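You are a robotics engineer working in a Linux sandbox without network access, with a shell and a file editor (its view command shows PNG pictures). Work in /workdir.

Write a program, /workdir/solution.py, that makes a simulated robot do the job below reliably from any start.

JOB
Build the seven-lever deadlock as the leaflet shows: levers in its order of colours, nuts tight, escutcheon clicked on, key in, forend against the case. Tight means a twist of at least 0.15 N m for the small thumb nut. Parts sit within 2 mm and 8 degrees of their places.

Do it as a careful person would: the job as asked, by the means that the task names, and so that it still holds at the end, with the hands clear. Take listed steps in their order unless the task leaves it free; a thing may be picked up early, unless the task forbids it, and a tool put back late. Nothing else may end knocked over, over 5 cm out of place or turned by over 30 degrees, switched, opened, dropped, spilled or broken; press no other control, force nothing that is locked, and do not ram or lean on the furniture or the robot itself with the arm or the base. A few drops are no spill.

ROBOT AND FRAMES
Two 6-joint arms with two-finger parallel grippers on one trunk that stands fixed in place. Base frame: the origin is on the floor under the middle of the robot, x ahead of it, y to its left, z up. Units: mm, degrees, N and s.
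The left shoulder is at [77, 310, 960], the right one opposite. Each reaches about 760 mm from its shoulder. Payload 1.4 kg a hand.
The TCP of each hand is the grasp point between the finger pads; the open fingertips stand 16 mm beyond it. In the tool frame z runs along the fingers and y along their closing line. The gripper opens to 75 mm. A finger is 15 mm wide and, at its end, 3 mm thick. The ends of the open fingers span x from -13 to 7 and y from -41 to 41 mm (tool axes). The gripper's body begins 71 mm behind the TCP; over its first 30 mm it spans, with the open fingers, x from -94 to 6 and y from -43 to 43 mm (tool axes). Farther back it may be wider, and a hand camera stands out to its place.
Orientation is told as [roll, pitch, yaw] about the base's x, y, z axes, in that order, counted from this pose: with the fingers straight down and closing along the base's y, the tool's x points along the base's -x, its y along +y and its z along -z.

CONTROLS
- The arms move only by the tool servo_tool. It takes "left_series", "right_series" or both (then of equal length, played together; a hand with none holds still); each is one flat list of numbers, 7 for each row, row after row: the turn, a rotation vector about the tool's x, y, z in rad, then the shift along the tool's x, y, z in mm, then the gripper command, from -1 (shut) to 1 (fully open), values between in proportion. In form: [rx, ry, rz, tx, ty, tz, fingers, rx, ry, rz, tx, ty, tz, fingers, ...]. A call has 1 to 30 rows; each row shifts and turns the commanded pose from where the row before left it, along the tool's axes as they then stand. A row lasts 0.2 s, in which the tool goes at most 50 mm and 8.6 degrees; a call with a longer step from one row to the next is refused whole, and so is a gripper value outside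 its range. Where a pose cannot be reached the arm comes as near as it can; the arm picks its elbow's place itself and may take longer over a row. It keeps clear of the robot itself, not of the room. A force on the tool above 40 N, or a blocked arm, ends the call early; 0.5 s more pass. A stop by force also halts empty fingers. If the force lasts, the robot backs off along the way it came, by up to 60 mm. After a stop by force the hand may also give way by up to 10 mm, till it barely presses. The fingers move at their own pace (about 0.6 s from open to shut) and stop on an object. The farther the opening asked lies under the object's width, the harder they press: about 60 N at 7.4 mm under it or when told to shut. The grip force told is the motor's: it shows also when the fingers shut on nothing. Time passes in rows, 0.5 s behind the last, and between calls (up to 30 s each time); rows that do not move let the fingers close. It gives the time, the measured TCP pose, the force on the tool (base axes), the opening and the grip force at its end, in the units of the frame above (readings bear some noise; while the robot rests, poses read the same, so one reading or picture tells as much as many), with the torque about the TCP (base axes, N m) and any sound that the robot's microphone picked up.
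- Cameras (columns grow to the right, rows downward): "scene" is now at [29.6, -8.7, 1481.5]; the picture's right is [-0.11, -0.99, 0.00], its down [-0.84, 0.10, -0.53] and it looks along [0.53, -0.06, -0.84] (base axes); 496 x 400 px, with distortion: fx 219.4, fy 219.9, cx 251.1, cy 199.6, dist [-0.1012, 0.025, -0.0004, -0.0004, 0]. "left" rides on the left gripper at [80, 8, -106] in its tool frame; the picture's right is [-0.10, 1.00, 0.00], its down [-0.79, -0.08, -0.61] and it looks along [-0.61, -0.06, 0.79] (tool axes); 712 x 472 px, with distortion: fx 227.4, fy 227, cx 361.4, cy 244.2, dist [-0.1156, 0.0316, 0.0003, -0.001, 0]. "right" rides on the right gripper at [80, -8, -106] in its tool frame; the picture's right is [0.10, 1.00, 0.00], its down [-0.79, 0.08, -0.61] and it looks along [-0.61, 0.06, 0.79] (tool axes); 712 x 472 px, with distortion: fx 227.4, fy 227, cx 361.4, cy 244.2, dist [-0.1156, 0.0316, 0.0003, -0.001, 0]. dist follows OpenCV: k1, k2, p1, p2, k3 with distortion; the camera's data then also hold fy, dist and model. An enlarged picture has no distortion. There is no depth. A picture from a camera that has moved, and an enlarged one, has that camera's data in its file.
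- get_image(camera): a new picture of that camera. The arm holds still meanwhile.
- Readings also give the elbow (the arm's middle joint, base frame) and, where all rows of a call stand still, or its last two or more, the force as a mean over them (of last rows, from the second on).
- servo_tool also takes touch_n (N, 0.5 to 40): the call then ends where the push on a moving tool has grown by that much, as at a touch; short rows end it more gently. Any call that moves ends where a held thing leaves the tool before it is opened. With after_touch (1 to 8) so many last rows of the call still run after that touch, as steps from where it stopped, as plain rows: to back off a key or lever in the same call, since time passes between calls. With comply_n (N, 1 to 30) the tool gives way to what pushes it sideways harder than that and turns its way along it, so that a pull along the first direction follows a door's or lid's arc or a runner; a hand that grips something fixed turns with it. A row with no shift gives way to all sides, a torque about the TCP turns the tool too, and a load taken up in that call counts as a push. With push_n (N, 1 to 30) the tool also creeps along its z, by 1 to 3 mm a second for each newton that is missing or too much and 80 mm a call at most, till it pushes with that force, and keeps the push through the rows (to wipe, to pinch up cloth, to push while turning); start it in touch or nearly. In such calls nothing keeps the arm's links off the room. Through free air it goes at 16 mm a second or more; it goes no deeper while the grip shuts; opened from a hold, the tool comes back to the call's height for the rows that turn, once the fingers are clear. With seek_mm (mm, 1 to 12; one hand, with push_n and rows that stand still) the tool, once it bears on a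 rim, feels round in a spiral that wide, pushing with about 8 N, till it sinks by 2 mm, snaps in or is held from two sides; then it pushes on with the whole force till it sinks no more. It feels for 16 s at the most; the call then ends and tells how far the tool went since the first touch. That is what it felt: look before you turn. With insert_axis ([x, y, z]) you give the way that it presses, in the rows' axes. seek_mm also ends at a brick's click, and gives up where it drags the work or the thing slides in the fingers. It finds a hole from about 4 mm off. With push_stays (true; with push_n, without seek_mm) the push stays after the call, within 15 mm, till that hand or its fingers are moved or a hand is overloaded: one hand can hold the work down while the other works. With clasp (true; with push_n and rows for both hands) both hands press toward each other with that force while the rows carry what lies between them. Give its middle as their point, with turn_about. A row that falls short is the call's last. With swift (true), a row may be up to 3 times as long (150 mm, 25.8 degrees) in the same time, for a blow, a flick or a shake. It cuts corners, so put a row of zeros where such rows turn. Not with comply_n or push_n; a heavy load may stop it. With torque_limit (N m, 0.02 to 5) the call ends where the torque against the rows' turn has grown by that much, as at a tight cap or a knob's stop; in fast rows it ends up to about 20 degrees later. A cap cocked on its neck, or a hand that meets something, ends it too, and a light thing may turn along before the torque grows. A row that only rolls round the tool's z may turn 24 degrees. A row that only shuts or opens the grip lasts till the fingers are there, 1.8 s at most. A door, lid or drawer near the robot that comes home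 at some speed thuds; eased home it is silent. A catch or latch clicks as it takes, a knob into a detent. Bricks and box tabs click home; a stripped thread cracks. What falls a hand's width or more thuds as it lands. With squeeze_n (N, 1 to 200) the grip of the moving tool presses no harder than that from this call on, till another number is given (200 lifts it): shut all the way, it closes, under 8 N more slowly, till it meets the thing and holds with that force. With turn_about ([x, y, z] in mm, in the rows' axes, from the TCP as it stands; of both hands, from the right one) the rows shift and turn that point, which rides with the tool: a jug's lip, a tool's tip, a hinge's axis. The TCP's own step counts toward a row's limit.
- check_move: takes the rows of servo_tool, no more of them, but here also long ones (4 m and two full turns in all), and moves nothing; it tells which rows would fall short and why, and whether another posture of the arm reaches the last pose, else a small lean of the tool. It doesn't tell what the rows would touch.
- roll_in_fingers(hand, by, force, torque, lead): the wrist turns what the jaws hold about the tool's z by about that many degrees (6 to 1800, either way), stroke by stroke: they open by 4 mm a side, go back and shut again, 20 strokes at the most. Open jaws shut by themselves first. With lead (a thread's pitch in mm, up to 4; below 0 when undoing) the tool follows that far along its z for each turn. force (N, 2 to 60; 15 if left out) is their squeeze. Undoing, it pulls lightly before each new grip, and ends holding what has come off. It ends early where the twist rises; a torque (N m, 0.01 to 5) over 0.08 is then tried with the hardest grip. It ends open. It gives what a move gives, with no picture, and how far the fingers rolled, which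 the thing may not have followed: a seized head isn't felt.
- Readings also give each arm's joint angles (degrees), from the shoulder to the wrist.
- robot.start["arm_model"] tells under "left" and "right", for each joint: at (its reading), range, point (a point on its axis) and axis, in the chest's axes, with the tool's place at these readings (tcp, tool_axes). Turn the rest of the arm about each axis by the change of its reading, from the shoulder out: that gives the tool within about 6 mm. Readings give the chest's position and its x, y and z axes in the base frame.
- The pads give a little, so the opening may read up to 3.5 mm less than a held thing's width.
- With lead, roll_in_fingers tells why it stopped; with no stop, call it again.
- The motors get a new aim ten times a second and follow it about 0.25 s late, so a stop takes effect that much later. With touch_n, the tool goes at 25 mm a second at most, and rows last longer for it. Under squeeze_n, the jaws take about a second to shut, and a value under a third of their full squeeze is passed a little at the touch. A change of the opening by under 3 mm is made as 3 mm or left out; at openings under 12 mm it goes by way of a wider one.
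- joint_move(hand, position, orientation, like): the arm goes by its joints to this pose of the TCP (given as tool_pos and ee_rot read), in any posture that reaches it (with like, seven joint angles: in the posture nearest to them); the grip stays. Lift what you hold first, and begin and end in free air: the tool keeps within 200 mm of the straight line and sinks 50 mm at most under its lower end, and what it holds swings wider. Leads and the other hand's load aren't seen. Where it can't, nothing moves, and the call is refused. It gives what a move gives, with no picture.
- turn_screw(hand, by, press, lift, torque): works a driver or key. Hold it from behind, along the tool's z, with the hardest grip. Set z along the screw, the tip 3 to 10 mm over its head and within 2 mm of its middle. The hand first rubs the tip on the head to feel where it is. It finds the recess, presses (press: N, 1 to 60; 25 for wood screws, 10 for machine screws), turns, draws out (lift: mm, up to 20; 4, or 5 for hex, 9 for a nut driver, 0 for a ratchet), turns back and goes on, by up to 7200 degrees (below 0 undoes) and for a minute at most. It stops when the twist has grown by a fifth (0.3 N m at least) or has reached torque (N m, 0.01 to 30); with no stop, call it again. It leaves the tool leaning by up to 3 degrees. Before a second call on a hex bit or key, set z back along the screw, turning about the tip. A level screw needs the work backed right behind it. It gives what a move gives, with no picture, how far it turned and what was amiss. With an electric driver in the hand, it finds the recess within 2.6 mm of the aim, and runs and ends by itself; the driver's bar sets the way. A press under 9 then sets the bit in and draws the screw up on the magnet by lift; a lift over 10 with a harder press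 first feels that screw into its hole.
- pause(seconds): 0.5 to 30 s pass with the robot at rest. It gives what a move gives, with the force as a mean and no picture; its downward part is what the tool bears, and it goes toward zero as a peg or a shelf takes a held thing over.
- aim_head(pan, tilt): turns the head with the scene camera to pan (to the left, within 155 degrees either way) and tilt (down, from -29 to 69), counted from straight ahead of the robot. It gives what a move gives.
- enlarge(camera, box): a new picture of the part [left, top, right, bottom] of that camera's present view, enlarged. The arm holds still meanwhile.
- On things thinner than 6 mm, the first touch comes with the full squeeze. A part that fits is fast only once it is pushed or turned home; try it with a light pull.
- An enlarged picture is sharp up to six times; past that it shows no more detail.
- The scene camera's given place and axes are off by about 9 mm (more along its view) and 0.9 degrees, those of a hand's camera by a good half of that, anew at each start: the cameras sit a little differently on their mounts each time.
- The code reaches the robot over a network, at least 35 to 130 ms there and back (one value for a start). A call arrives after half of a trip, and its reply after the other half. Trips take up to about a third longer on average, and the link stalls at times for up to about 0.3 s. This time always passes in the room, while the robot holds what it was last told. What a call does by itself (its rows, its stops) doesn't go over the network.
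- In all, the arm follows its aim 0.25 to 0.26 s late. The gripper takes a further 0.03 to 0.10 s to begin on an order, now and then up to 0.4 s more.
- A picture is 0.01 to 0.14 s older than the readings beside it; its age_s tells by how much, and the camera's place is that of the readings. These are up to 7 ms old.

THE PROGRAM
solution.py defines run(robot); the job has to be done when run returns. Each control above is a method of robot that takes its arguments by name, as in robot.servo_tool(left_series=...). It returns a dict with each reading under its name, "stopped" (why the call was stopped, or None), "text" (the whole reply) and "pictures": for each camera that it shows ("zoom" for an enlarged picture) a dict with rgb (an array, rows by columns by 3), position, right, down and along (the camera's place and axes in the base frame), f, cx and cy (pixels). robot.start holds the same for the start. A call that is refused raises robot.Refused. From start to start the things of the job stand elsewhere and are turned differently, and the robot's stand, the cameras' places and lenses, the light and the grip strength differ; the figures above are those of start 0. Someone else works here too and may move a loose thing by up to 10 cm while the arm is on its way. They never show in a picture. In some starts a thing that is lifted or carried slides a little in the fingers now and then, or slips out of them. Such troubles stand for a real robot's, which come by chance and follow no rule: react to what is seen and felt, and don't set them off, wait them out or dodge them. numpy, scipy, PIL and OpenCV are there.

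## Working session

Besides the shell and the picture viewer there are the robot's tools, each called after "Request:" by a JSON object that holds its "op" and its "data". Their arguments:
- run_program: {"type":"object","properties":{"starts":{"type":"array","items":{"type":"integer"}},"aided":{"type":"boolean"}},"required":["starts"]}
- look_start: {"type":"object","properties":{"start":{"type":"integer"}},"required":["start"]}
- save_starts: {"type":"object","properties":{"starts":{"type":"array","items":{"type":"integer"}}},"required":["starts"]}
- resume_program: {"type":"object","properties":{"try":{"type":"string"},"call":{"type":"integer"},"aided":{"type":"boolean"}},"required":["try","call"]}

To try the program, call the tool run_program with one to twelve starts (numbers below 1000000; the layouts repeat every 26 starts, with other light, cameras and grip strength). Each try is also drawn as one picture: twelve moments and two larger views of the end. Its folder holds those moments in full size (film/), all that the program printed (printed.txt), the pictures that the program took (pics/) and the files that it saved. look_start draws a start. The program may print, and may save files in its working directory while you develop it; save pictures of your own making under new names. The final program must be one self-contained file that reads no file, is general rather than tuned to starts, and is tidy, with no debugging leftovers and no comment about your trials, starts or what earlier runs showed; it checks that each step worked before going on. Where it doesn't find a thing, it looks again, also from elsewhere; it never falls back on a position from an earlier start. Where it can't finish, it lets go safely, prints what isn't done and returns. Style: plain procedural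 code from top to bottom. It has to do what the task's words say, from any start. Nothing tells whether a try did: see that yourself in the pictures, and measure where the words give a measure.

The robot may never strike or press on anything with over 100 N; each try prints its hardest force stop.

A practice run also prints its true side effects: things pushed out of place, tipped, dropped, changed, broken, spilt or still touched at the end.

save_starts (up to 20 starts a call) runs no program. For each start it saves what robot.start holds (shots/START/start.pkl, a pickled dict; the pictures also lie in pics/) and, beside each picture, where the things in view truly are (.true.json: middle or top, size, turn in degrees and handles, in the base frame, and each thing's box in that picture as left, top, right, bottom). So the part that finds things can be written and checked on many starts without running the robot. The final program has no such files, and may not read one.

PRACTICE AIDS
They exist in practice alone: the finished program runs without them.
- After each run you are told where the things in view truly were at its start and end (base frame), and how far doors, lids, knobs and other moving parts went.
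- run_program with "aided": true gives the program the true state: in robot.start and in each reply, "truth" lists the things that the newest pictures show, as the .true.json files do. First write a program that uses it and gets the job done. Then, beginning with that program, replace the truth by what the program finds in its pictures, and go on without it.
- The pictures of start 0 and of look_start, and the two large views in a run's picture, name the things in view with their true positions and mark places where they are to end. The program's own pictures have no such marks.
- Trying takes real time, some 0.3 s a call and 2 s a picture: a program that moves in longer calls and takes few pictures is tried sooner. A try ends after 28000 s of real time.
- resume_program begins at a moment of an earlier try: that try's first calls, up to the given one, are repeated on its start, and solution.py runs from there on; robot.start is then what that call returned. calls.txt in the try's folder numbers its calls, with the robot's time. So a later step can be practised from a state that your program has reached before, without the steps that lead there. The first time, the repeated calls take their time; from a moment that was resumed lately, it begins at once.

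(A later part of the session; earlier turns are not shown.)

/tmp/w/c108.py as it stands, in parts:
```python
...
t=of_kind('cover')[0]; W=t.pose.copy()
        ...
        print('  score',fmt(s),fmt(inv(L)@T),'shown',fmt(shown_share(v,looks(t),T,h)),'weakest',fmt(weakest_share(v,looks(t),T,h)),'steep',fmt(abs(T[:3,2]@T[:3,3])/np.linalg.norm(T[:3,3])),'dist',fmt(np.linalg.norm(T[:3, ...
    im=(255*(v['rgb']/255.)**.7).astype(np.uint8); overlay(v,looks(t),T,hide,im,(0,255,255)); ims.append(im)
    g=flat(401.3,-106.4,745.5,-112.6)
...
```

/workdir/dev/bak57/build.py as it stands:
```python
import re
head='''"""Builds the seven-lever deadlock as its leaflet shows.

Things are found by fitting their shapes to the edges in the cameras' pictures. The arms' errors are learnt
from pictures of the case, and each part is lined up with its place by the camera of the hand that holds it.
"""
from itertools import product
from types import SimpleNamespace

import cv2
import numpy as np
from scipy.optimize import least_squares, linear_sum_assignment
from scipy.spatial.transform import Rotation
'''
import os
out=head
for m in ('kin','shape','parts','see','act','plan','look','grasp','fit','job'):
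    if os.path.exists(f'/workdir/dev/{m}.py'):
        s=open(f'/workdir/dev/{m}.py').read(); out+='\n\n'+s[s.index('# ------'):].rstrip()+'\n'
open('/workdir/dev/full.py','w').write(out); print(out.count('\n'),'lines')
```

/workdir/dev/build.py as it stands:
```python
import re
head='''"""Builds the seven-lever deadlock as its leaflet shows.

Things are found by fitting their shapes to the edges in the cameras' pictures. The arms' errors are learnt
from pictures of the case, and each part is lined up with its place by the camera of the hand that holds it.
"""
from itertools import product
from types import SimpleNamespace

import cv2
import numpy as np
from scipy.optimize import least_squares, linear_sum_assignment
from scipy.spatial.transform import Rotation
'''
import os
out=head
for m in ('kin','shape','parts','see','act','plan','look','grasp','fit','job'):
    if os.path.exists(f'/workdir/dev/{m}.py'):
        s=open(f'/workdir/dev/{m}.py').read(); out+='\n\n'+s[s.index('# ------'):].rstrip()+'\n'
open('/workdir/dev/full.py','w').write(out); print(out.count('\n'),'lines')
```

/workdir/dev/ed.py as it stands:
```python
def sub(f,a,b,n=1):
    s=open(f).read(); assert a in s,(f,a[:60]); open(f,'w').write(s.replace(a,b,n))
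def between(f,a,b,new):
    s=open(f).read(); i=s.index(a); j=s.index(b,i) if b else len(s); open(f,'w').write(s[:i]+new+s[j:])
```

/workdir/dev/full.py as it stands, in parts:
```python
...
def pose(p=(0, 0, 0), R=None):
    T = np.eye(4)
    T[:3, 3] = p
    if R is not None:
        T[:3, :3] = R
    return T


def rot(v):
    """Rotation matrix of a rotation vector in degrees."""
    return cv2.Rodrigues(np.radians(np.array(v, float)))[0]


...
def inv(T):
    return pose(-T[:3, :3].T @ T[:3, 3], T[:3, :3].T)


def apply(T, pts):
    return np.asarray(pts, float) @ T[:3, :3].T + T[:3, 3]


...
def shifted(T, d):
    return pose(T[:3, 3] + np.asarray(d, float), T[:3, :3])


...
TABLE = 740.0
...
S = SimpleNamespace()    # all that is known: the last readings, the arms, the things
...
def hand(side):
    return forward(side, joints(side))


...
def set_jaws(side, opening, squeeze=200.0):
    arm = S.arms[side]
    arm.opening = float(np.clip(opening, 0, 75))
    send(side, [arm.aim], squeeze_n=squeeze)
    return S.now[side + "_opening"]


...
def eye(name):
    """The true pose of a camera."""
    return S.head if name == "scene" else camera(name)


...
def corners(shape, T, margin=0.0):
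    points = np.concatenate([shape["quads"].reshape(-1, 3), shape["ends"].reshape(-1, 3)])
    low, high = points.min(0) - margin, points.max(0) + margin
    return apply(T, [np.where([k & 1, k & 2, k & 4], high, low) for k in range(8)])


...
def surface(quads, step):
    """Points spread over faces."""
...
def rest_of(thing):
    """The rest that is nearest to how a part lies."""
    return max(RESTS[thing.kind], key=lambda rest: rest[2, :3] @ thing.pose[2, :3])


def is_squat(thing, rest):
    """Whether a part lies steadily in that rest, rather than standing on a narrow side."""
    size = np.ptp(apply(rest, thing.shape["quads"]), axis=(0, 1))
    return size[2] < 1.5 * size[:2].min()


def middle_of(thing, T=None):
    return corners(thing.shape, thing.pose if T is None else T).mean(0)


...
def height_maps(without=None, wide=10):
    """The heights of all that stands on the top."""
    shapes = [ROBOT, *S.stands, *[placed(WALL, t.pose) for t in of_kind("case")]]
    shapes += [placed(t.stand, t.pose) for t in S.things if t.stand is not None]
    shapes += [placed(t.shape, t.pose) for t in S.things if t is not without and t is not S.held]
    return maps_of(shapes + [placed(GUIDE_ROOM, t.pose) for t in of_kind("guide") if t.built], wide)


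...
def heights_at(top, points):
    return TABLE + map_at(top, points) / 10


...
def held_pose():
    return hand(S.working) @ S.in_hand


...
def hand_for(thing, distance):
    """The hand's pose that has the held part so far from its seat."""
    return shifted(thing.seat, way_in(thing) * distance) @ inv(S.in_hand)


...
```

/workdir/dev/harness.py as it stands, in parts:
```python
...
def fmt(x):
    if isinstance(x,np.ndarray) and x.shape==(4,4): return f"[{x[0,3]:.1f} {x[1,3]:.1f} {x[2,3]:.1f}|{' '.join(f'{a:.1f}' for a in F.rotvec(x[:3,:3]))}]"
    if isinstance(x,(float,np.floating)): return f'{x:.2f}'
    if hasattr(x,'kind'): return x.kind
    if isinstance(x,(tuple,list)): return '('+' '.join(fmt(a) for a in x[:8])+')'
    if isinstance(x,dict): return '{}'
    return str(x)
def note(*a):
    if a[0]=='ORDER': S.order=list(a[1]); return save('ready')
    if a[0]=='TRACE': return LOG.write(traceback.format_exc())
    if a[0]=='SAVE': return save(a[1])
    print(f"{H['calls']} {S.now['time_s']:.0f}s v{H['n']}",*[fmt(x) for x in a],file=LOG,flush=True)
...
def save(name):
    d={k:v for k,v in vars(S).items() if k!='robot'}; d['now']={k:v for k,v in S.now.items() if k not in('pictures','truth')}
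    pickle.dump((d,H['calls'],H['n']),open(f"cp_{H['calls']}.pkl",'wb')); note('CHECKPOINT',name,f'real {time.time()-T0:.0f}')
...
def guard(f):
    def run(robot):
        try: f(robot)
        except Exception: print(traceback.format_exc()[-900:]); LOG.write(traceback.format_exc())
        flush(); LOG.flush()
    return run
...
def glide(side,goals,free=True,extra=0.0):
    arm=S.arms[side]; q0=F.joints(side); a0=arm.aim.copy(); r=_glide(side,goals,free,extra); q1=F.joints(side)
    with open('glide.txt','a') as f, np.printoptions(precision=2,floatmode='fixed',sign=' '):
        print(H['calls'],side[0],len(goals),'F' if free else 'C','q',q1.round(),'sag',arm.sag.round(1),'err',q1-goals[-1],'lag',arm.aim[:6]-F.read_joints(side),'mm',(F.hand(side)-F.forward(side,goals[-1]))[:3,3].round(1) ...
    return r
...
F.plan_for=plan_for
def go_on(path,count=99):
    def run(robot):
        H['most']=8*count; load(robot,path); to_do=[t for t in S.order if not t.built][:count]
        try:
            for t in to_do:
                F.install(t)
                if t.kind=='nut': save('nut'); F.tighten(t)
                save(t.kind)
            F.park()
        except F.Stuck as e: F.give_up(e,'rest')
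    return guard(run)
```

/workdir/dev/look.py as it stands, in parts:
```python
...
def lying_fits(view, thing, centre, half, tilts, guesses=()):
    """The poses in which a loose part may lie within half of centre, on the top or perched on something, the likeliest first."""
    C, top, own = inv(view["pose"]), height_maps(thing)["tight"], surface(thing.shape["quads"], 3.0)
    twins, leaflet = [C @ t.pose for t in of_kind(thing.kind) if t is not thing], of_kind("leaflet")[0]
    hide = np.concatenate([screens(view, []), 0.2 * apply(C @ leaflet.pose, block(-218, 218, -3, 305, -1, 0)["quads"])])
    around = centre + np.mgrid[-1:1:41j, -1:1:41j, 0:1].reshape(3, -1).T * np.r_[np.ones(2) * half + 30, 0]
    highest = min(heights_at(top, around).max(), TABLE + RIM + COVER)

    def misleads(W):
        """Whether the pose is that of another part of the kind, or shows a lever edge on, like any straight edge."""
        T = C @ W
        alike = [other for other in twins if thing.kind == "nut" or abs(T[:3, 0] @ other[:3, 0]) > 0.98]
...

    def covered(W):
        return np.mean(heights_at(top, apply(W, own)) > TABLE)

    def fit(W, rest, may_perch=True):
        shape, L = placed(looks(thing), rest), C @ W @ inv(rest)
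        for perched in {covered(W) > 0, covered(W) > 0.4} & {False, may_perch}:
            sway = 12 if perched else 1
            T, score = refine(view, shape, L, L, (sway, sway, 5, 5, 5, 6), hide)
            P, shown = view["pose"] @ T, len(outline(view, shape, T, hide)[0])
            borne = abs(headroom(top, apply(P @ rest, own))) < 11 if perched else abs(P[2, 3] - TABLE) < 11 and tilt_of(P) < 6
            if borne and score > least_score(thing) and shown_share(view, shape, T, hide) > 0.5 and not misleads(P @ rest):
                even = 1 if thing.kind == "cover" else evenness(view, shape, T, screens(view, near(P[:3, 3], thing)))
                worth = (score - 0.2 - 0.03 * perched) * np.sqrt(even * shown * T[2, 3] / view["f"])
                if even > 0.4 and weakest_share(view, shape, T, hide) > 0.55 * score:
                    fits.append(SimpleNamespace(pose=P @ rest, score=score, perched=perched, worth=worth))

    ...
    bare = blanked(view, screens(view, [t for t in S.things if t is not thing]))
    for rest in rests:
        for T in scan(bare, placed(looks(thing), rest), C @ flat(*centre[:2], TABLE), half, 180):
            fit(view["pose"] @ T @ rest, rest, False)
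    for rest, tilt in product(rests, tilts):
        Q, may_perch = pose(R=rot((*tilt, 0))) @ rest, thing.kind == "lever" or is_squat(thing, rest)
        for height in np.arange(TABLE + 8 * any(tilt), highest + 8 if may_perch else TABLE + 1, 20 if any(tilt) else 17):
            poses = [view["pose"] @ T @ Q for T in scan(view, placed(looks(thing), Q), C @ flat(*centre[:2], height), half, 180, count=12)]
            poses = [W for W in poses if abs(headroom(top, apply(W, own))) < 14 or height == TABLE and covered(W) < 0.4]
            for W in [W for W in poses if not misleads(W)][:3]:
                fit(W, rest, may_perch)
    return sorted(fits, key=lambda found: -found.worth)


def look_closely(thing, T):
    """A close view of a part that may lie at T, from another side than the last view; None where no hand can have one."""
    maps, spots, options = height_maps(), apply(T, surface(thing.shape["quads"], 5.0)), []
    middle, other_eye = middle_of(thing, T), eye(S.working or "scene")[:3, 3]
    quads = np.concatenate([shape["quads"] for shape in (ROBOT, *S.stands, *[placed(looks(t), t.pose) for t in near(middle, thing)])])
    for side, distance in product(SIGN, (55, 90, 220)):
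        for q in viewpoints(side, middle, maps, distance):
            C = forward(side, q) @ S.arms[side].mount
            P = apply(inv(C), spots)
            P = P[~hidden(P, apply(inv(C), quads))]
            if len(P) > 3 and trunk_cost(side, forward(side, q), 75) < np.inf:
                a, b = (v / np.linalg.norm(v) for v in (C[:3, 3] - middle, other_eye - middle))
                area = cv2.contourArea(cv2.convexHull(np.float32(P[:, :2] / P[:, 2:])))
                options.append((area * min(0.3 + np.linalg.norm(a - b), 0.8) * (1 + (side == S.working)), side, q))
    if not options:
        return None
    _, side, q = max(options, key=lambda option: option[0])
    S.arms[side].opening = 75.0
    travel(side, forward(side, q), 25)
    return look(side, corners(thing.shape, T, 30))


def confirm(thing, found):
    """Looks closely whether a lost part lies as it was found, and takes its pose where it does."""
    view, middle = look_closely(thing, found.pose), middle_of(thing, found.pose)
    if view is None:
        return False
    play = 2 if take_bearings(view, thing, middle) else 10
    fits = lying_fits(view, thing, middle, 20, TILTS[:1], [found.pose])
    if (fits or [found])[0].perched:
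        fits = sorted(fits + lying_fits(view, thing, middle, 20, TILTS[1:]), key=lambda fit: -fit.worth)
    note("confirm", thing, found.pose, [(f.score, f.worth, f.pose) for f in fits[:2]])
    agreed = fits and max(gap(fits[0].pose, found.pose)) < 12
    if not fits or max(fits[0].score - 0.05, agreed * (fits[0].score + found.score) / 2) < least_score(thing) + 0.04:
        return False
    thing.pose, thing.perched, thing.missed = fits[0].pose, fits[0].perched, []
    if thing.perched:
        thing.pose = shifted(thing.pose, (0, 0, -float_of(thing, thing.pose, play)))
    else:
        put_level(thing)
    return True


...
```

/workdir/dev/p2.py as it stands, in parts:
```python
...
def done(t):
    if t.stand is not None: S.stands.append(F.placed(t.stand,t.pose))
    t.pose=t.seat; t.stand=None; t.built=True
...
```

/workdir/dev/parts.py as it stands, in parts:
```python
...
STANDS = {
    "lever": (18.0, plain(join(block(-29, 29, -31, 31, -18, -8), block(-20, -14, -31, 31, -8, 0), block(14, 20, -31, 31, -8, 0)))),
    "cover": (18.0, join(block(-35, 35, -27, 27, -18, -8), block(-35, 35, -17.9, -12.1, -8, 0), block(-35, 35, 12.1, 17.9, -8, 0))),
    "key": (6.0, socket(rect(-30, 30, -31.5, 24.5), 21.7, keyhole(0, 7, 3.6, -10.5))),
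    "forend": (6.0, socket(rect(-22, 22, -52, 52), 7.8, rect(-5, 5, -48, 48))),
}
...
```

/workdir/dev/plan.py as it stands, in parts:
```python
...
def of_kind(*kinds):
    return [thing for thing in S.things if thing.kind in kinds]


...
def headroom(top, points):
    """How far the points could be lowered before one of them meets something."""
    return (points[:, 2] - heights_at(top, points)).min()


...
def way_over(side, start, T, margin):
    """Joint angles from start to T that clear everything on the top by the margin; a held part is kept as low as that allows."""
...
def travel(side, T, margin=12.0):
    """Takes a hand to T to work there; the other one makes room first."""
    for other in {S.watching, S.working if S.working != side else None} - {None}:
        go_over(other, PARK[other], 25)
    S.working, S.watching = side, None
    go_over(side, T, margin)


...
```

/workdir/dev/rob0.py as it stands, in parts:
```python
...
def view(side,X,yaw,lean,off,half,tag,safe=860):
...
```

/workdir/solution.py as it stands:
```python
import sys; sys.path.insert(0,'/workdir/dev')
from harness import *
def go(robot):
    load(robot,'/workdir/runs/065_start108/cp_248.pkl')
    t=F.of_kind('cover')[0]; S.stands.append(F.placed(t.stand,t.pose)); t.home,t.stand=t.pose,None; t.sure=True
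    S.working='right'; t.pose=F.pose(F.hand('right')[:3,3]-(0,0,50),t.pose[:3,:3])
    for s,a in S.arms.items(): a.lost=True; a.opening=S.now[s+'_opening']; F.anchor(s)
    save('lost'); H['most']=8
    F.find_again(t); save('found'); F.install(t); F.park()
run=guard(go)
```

View /workdir/pics/m108.png

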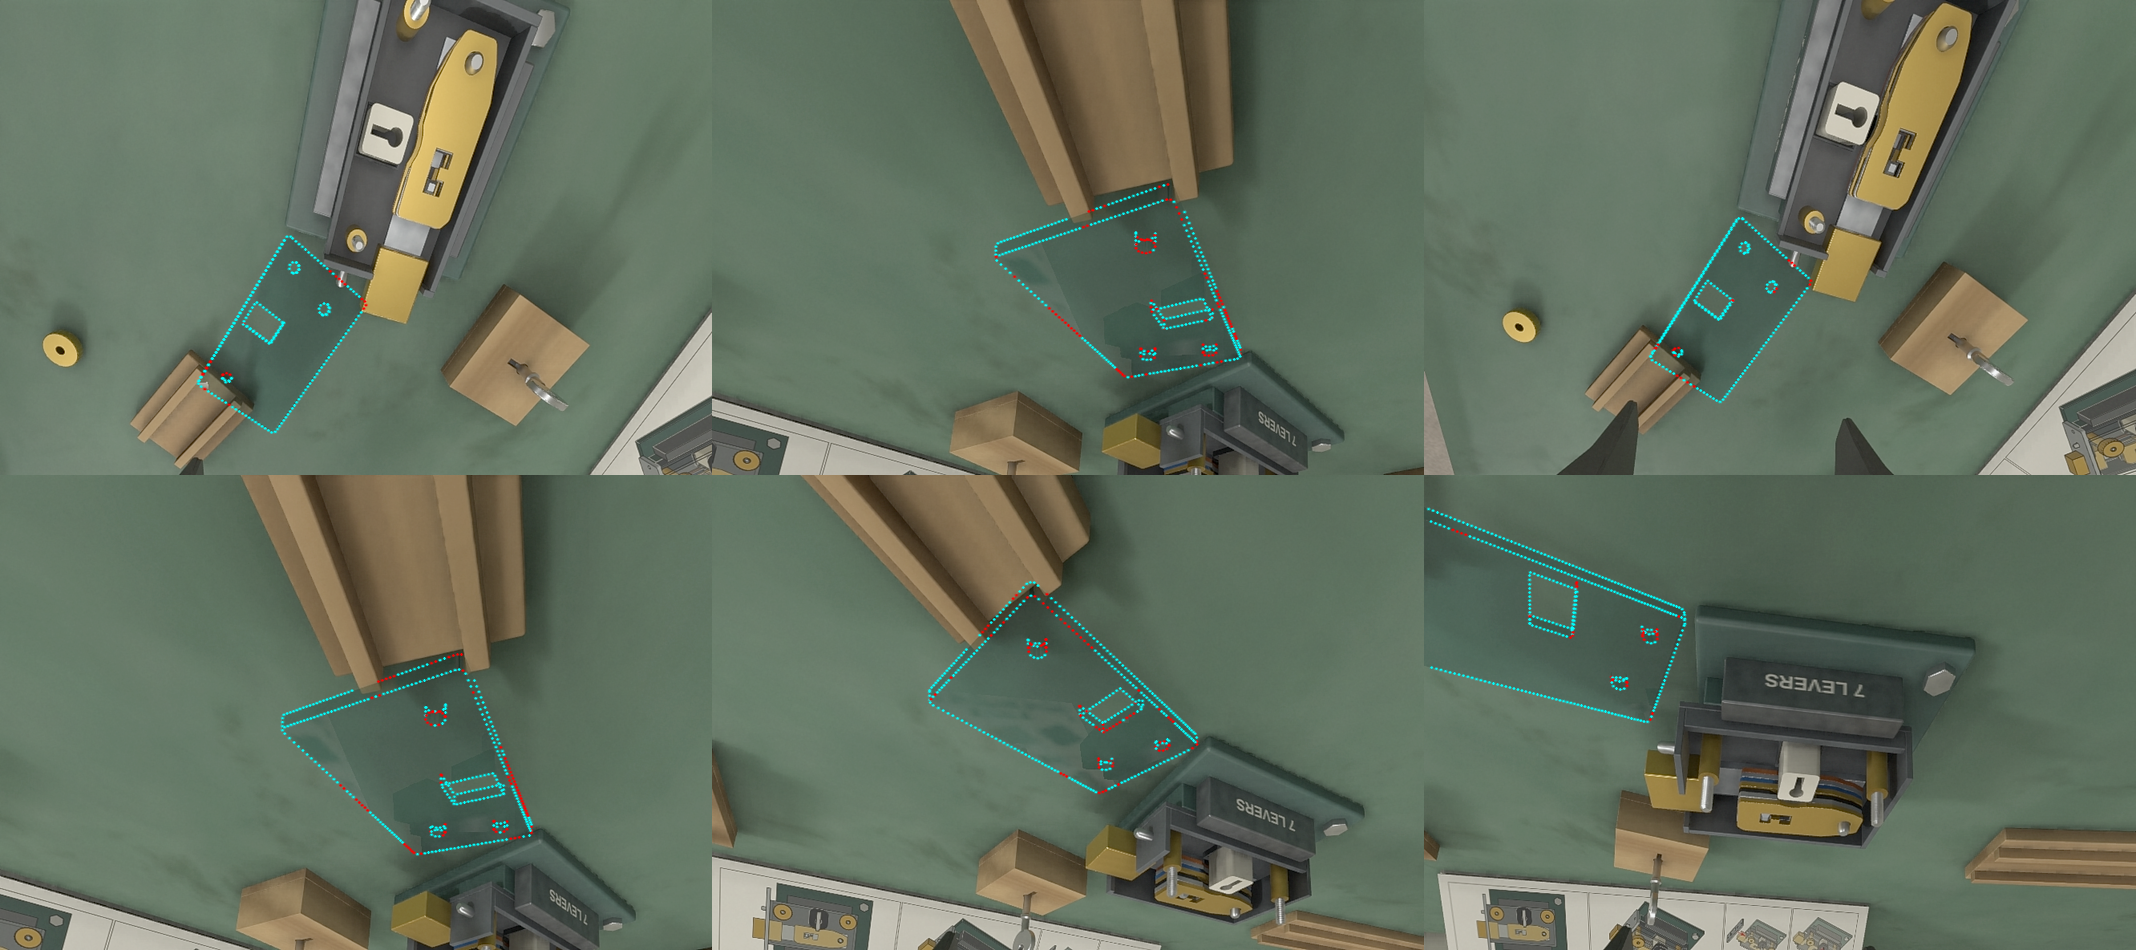

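```bash
cd /workdir/dev; cat > e.py <<'EOF'
from ed import *
sub('look.py','''    C, top, own = inv(view["pose"]), height_maps(thing)["tight"], surface(thing.shape["quads"], 3.0)
    twins,''','''    C, maps, own = inv(view["pose"]), height_maps(thing, 6), surface(thing.shape["quads"], 3.0)
    top = maps["tight"]
    twins,''')
sub('look.py','''    def covered(W):
        return np.mean(heights_at(top, apply(W, own)) > TABLE)
''','''    def covered(W, kind="tight"):
        return np.mean(heights_at(maps[kind], apply(W, own)) > TABLE)
''')
sub('look.py','{covered(W) > 0, covered(W) > 0.4}','{covered(W, "wide") > 0, covered(W) > 0.4}')
sub('look.py','''                fit(W, rest, may_perch)
    return sorted(fits''','''                fit(W, rest, may_perch)
    if fits:
        W = max(fits, key=lambda found: found.worth).pose
        middle, rest = pose(middle_of(thing, W)), rest_of(SimpleNamespace(kind=thing.kind, pose=W))
        for tilt in product((-8, 0, 8), repeat=2) if covered(W, "wide") and is_squat(thing, rest) else ():
            fit(middle @ pose(R=rot((*tilt, 0))) @ inv(middle) @ W, rest)
    return sorted(fits''')
sub('look.py','    if (fits or [found])[0].perched:\n','    if not fits or fits[0].perched:\n')
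sub('look.py','''P[:, :2] / P[:, 2:])))
                options.append((area * min''','''P[:, :2] / P[:, 2:]))) * (a[2] ** 3 if thing.kind == "cover" else 1)
                options.append((area * min''')
EOF
python3 e.py; python3 build.py; cd /tmp/w; python3 c108.py | grep -v "score\|bearings"; cd /workdir/dev; grep -n "def float_of" -A12 look.py;  grep -n "def locate" -A36 look.py
```

```text
2453 lines
335
   ((0.75 6.67 True [399.6 -106.6 750.6|-10.2 -6.4 -112.0]) (0.75 6.65 True [399.6 -106.5 751.0|-9.9 -5.4 -112.0]))
   ((0.76 6.68 True [399.6 -106.5 750.8|-9.9 -6.0 -112.0]) (0.75 6.64 True [399.6 -106.5 750.7|-10.1 -6.4 -112.0]))
338
   ()
   ()
368
   ((0.57 4.91 False [401.6 -103.0 751.0|-0.3 -0.3 -111.3]) (0.55 4.59 False [401.8 -103.4 747.7|-0.0 -0.2 -111.4]))
   ((0.57 4.91 False [401.6 -103.0 751.0|-0.3 -0.3 -111.3]) (0.55 4.59 False [401.8 -103.4 747.7|-0.0 -0.2 -111.4]))
371
   ()
   ()
373
   ()
   ()
376
   ()
   ()
345:def float_of(thing, T, play):
346-    """How far a part that seems to be perched at T is above what it lies on, within play."""
347-    return np.clip(headroom(height_maps(thing)["tight"], apply(T, surface(thing.shape["quads"], 2.0))), -play, play)
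348-
349-
350-def locate(side, thing):
351-    """Measures a loose thing's pose with a hand's camera; False where it is not there."""
352-    rest, sway = rest_of(thing), 5 if thing.perched else 0.5
353-    shape, L, spread = placed(looks(thing), rest), thing.pose @ inv(rest), (sway, sway, 4, 6, 6, 3)
354-    halves = (0, 180) if not thing.sure and thing.kind in ("guide", "escutcheon", "forend", "cover", "key") else (0,)
355-    for radius, turn, heights in ((9, 10, (0,)), (24, 20, (-7, 0, 7))):
356-        view = look(side, corners(shape, L, np.r_[1, 1, 0] * (40 if thing.perched else radius + 3)))
357-        play = 2 if thing.perched and take_bearings(view, thing, L[:3, 3]) else 10
350:def locate(side, thing):
351-    """Measures a loose thing's pose with a hand's camera; False where it is not there."""
352-    rest, sway = rest_of(thing), 5 if thing.perched else 0.5
353-    shape, L, spread = placed(looks(thing), rest), thing.pose @ inv(rest), (sway, sway, 4, 6, 6, 3)
354-    halves = (0, 180) if not thing.sure and thing.kind in ("guide", "escutcheon", "forend", "cover", "key") else (0,)
355-    for radius, turn, heights in ((9, 10, (0,)), (24, 20, (-7, 0, 7))):
356-        view = look(side, corners(shape, L, np.r_[1, 1, 0] * (40 if thing.perched else radius + 3)))
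357-        play = 2 if thing.perched and take_bearings(view, thing, L[:3, 3]) else 10
358-        C, hide = inv(view["pose"]), screens(view, near(L[:3, 3], thing))
359-        turn *= thing.kind != "nut" or abs(rest[2, 2]) < 0.5
360-        fits = [max((search(view, shape, C @ L @ flat(z=z, yaw=yaw), radius, turn, spread, hide) for z in heights), key=lambda fit: fit[1])
361-                for yaw in halves]
362-        T, score = fits[int(fits[-1][1] > fits[0][1] + 0.1 * (thing.stand is not None))]
363-        if thing.kind == "lever" and not thing.sure and score > 0.35:
364-            T, score = fit_cut(view, thing, T, spread, hide)
365-        note("locate", thing, [f[1] for f in fits], inv(L) @ view["pose"] @ T)
366-        if score > least_score(thing):
367-            break
368-    else:
369-        return False
370-    W = view["pose"] @ T
371-    if thing.perched:
372-        error = float_of(thing, W @ rest, play)
373-    else:
374-        W, error = flat(*W[:3, 3], yaw_of(W)), W[2, 3] - L[2, 3]
375-    place_hand(side, shifted(hand(side), (0, 0, -error)))
376-    thing.pose, thing.sure = shifted(W, (0, 0, -error)) @ rest, True
377-    return True
378-
379-
380-def search_views(last):
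381-    """Views in which to look for a lost thing, each with the middle and half size of what it shows."""
382-    if last is not None:
383-        yield look_round(last, 90), last, 80
384-        park()
385-        yield top_view(), TOP[:3, 3], TOP_HALF
386-    spots = [np.array([x, y, TABLE]) for x in (230, 400, 570, 720) for y in range(-425, 426, 170)]
```

```bash
cd /tmp/w; python3 - <<'EOF'
s=open('c108.py').read()
s=s.replace("    im=(255*","""    own=surface(t.shape['quads'],3.0); m=height_maps(t,6); P=apply(v['pose']@T,own); d=P[:,2]-heights_at(m['tight'],P)
    print('  CHECK',fmt(v['pose']@T),'headroom',fmt(headroom(m['tight'],P)),'under',fmt(np.mean(d<-11)),P[d.argmin()],'covered',fmt(np.mean(heights_at(m['tight'],P)>TABLE)),fmt(np.mean(heights_at(m['wide'],P)>TABLE)))
    im=(255*""")
s+="\nprint(fmt(of_kind('case')[0].pose),fmt(t.home),[corners(x,np.eye(4))[[0,-1]] for x in S.stands][-1:],corners(STANDS['cover'][1],np.eye(4))[[0,-1]],corners(t.shape,np.eye(4))[[0,-1]])\n"
open('c108b.py','w').write(s)
EOF
python3 c108b.py | grep -v "score\|bearings"; cd /workdir/dev; grep -n "STANDS = " -A10 parts.py; grep -n "^def rest\|^def .*stand" -A8 parts.py | head -40; grep -n "def headroom" -B8 -A6 plan.py
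```

```text
335
  CHECK [399.6 -106.5 750.8|-9.9 -6.0 -112.0] headroom 0.67 under 0.00 [ 356.  -136.6  758.7] covered 0.05 0.16
   ((0.75 6.67 True [399.6 -106.6 750.6|-10.2 -6.4 -112.0]) (0.75 6.65 True [399.6 -106.5 751.0|-9.9 -5.4 -112.0]))
   ((0.76 6.68 True [399.6 -106.5 750.8|-9.9 -6.0 -112.0]) (0.75 6.64 True [399.6 -106.5 750.7|-10.1 -6.4 -112.0]))
338
  CHECK [399.7 -106.2 746.7|-10.6 -5.2 -112.0] headroom -36.81 under 0.00 [438.4 -68.1 741.5] covered 0.04 0.15
   ()
   ()
368
  CHECK [401.0 -103.3 753.8|-11.1 -5.3 -112.2] headroom -34.16 under 0.01 [444.6 -68.2 744.1] covered 0.02 0.16
   ((0.57 4.91 False [401.6 -103.0 751.0|-0.3 -0.3 -111.3]) (0.55 4.59 False [401.8 -103.4 747.7|-0.0 -0.2 -111.4]))
   ((0.57 4.91 False [401.6 -103.0 751.0|-0.3 -0.3 -111.3]) (0.55 4.59 False [401.8 -103.4 747.7|-0.0 -0.2 -111.4]))
371
  CHECK [399.8 -106.1 746.9|-10.6 -5.2 -112.0] headroom -36.57 under 0.00 [438.5 -68.1 741.7] covered 0.04 0.15
   ()
   ()
373
  CHECK [399.8 -105.7 748.9|-10.8 -5.4 -112.5] headroom -34.78 under 0.00 [438.8 -68.  743.5] covered 0.04 0.15
   ()
   ()
376
  CHECK [400.6 -106.0 747.7|-10.5 -5.3 -112.2] headroom -39.58 under 0.00 [439.  -68.7 738.7] covered 0.04 0.15
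   ()
   ()
[441.2 -1.5 740.0|0.0 0.0 -89.7] [350.2 -172.3 758.0|-0.0 -0.0 -119.8] [array([[ 309.4, -216. ,  740. ],
       [ 391.1, -128.5,  758. ]])] [[-35. -27. -18.]
 [ 35.  27.   0.]] [[-50. -29.   0.]
 [ 50.  29.   4.]]
129:STANDS = {
130-    "lever": (18.0, plain(join(block(-29, 29, -31, 31, -18, -8), block(-20, -14, -31, 31, -8, 0), block(14, 20, -31, 31, -8, 0)))),
131-    "cover": (18.0, join(block(-35, 35, -27, 27, -18, -8), block(-35, 35, -17.9, -12.1, -8, 0), block(-35, 35, 12.1, 17.9, -8, 0))),
132-    "key": (6.0, socket(rect(-30, 30, -31.5, 24.5), 21.7, keyhole(0, 7, 3.6, -10.5))),
133-    "forend": (6.0, socket(rect(-22, 22, -52, 52), 7.8, rect(-5, 5, -48, 48))),
134-}
135-# Flat outlines by which each kind is searched for on the whole top.
136-MARKS = {
137-    "case": SHAPES["case"],
138-    "guide": solid(rect(-8, 8, -9, 9, 2), 21.5, 22, [keyhole(3.5, 6.5, 3.3, -7)]),
139-    "slide": solid(rect(-53.5, 22.75, -10, 10), 3, TAIL, [rect(-49, -35.5, -3.5, 3.5)]),
95:def resting(kind, turn):
96-    """A part's pose, turned so, on a level top with its middle over the origin."""
97-    points = apply(pose(R=rot(turn)), SHAPES[kind]["quads"]).reshape(-1, 3)
98-    return pose(-np.r_[points[:, :2].min(0) / 2 + points[:, :2].max(0) / 2, points[:, 2].min()], rot(turn))
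99-
100-
101-CUTS = [lever_shape(cut) for cut in range(len(BELLIES))]
102-SHAPES = {
103-    "case": case_shape(),
82-    i = np.clip(np.round((points[:, :2] - MAP_LOW) / CELL).astype(int), 0, MAP_SIZE - 1)
83-    return grid[i[:, 1], i[:, 0]]
84-
85-
86-def heights_at(top, points):
87-    return TABLE + map_at(top, points) / 10
88-
89-
90:def headroom(top, points):
91-    """How far the points could be lowered before one of them meets something."""
92-    return (points[:, 2] - heights_at(top, points)).min()
93-
94-
95-def both_sides(points, opening):
96-    """Points of one finger, for both fingers at that opening."""
```

```bash
cd /workdir/dev; cat > e.py <<'EOF'
from ed import *
sub('plan.py','''def both_sides(points, opening):''','''def hover(top, points):
    """How far a part's points are above what they lie on, but for a few that may lie against or under something higher."""
    over = points[:, 2] - heights_at(top, points)
    sunk = over < -11
    return over[~sunk].min() if sunk.mean() < 0.12 else over.min()


def both_sides(points, opening):''')
sub('look.py','np.clip(headroom(height_maps(thing)','np.clip(hover(height_maps(thing)')
sub('look.py','abs(headroom(top, apply(P @ rest, own))) < 11','abs(hover(top, apply(P @ rest, own))) < 10')
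sub('look.py','abs(headroom(top, apply(W, own))) < 14','abs(hover(top, apply(W, own))) < 14')
EOF
python3 e.py; python3 build.py; cd /tmp/w; python3 c108.py | grep -v "score\|bearings" | cut -c1-70; cd /workdir/dev; grep -n "headroom" *.py | grep -v -e ^full -e ^final -e ^safe -e ^old -e '^[a-z][0-9]*\.py' | cut -c1-170; cat ev.py
```

```text
2460 lines
335
   ((0.76 6.69 True [399.6 -106.5 750.9|-9.9 -5.8 -112.0]) (0.75 6.63 
   ((0.76 6.68 True [399.6 -106.5 750.8|-9.9 -6.0 -112.0]) (0.75 6.64 
338
   ()
   ()
368
   ((0.77 6.82 True [400.9 -103.1 754.5|-11.6 -4.3 -112.2]) (0.77 6.82
   ((0.77 6.82 True [400.9 -103.1 754.5|-11.6 -4.3 -112.2]) (0.77 6.82
371
   ()
   ()
373
   ()
   ((0.56 4.14 True [399.8 -105.7 748.9|-10.8 -5.4 -112.5]) (0.56 4.13
376
   ((0.67 5.18 True [400.6 -106.0 747.7|-10.4 -5.2 -112.1]) (0.67 5.17
   ((0.66 5.14 True [400.6 -106.0 747.7|-10.4 -5.3 -112.1]) (0.67 5.13
fit.py:81:        if headroom(top, bulk(hand_for(thing, thing.clear - 6), S.width)) < -4:
grasp.py:223:    if headroom(maps["near"], own) < 0:
grasp.py:226:            free = all(headroom(maps["near"], own + shift + 3 * way) > 0 for way in ring[::3])
grasp.py:341:    ways = [way for way in ways if min(headroom(top, own + s * way[1]) for s in (0.3, 0.6, 1)) > min(headroom(top, own), 0) - 1.5]
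plan.py:90:def headroom(top, points):
plan.py:114:    return headroom(top, apply(T, both_sides(FINGER_POINTS, opening)))
plan.py:119:    return min(finger_room(maps[margin], T, opening), headroom(maps["wide"], bulk(T, opening)))
plan.py:148:        room = np.array([min(hand_room(maps, P, opening, "wide"), headroom(maps["wide"], apply(P, load))) - margin for P in poses])
import sys,glob,re
# ev.py RUN...: notable events only
for run in sys.argv[1:]:
  for r in sorted(glob.glob(f'/workdir/runs/{int(run):03d}_start*')):
    out=[]; kind=None; p=0; nips=[]
    for l in open(r+'/log.txt'):
        w=l.split()
        if len(w)<5 or not w[0].isdigit():
            if 'Error' in l: out.append(l.strip()[:80])
            continue
        k=w[3]
        if k=='plan': kind=w[4][:3]
        elif k=='peck': p+=1
        elif k=='nip': nips.append(w[5].replace('0.','.')+('!' if float(w[6])<17 else ''))
        elif k=='CHECKPOINT':
            if p>5: out.append(f'{kind}:p{p}')
            if len(nips)>2: out.append('nip:'+','.join(nips))
            p=0; nips=[]
        elif k=='SLIPPED': out.append(f'SLIP:{kind}@{w[0]}')
        elif k=='found': out.append(f'found:{w[5][:3]}@{w[0]}')
        elif k in('nudge','poke'): out.append(f'{k}@{w[0]}')
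        elif k=='push' and kind not in('esc','for'): out.append(f'push:{kind}')
        elif k=='!' and 'left the tool' not in l and 'click' not in l: out.append(f'!{w[0]}:'+' '.join(w[5:])[:60])
    print(r[-11:].split('/')[-1],*out)
```

```bash
cd /workdir/dev; grep -n "def travel" -B14 -A10 plan.py; cat > e.py <<'EOF'
from ed import *
sub('harness.py','''def go_on(path,count=99):''','''_find=F.find_again
def find_again(t):
    S.seek=True; save('lost '+t.kind); S.seek=False; _find(t)
F.find_again=find_again
def drops(chance):
    put=F.put_in; done=set(); rng=np.random.default_rng()
    def put_in(side,t,width):
        if id(t) not in done:
            done.add(id(t))
            if rng.random()<chance.get(t.kind,0):
                way=F.way_over(side,F.hand(side),F.shifted(F.hand_for(t,t.clear+4),(0,0,6)),F.travel.__defaults__[0]); u=rng.random()
                F.glide(side,way[:max(1,int(u*len(way)))]); note('DROP',t.kind,u,F.held_pose())
                S.held=None; F.set_jaws(side,width+5); F.set_jaws(side,0); S.held=t
                if S.now[side+'_opening']<0.4*width: raise F.Slipped
                note('REGRIPPED'); raise F.Slipped
        return put(side,t,width)
    F.put_in=put_in
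def go_on(path,count=99):''')
sub('harness.py','''            for t in to_do:
''','''            if getattr(S,'seek',False): F.find_again(to_do[0])
            for t in to_do:
''')
sub('ev.py',"        elif k=='CHECKPOINT':","        elif k=='CHECKPOINT' and w[4]!='lost':")
sub('ev.py',"'click' not in l:","'click' not in l and 'snap' not in l:")
EOF
python3 e.py; cat > dropstub.py <<'EOF'
import sys; sys.path.insert(0,'/workdir/dev')
from harness import *
drops(dict(guide=.5,slide=.5,lever=.2,cover=1,nut=.5,escutcheon=.7,key=.7,forend=.7))
F.tighten=lambda nut: None
run=guard(F.run)
EOF
cp dropstub.py ../solution.py
```

```text
159-def go_over(side, T, margin):
160-    """Takes the hand, and what it holds, over everything to T."""
161-    arm = S.arms[side]
162-    arm.offset = arm.usual
163-    for _ in range(3):
164-        if arm.lost:
165-            arm.lost = False
166-            glide(side, line(side, hand(side), shifted(hand(side), (0, 0, 15)), 8))
167-            anchor(side)
168-        if glide(side, way_over(side, hand(side), T, margin)):
169-            return
170-    raise Stuck(f"the {side} arm is stopped on its way")
171-
172-
173:def travel(side, T, margin=12.0):
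174-    """Takes a hand to T to work there; the other one makes room first."""
175-    for other in {S.watching, S.working if S.working != side else None} - {None}:
176-        go_over(other, PARK[other], 25)
177-    S.working, S.watching = side, None
178-    go_over(side, T, margin)
179-
180-
181-def park():
182-    if S.working:
183-        travel(S.working, PARK[S.working], 25)
```

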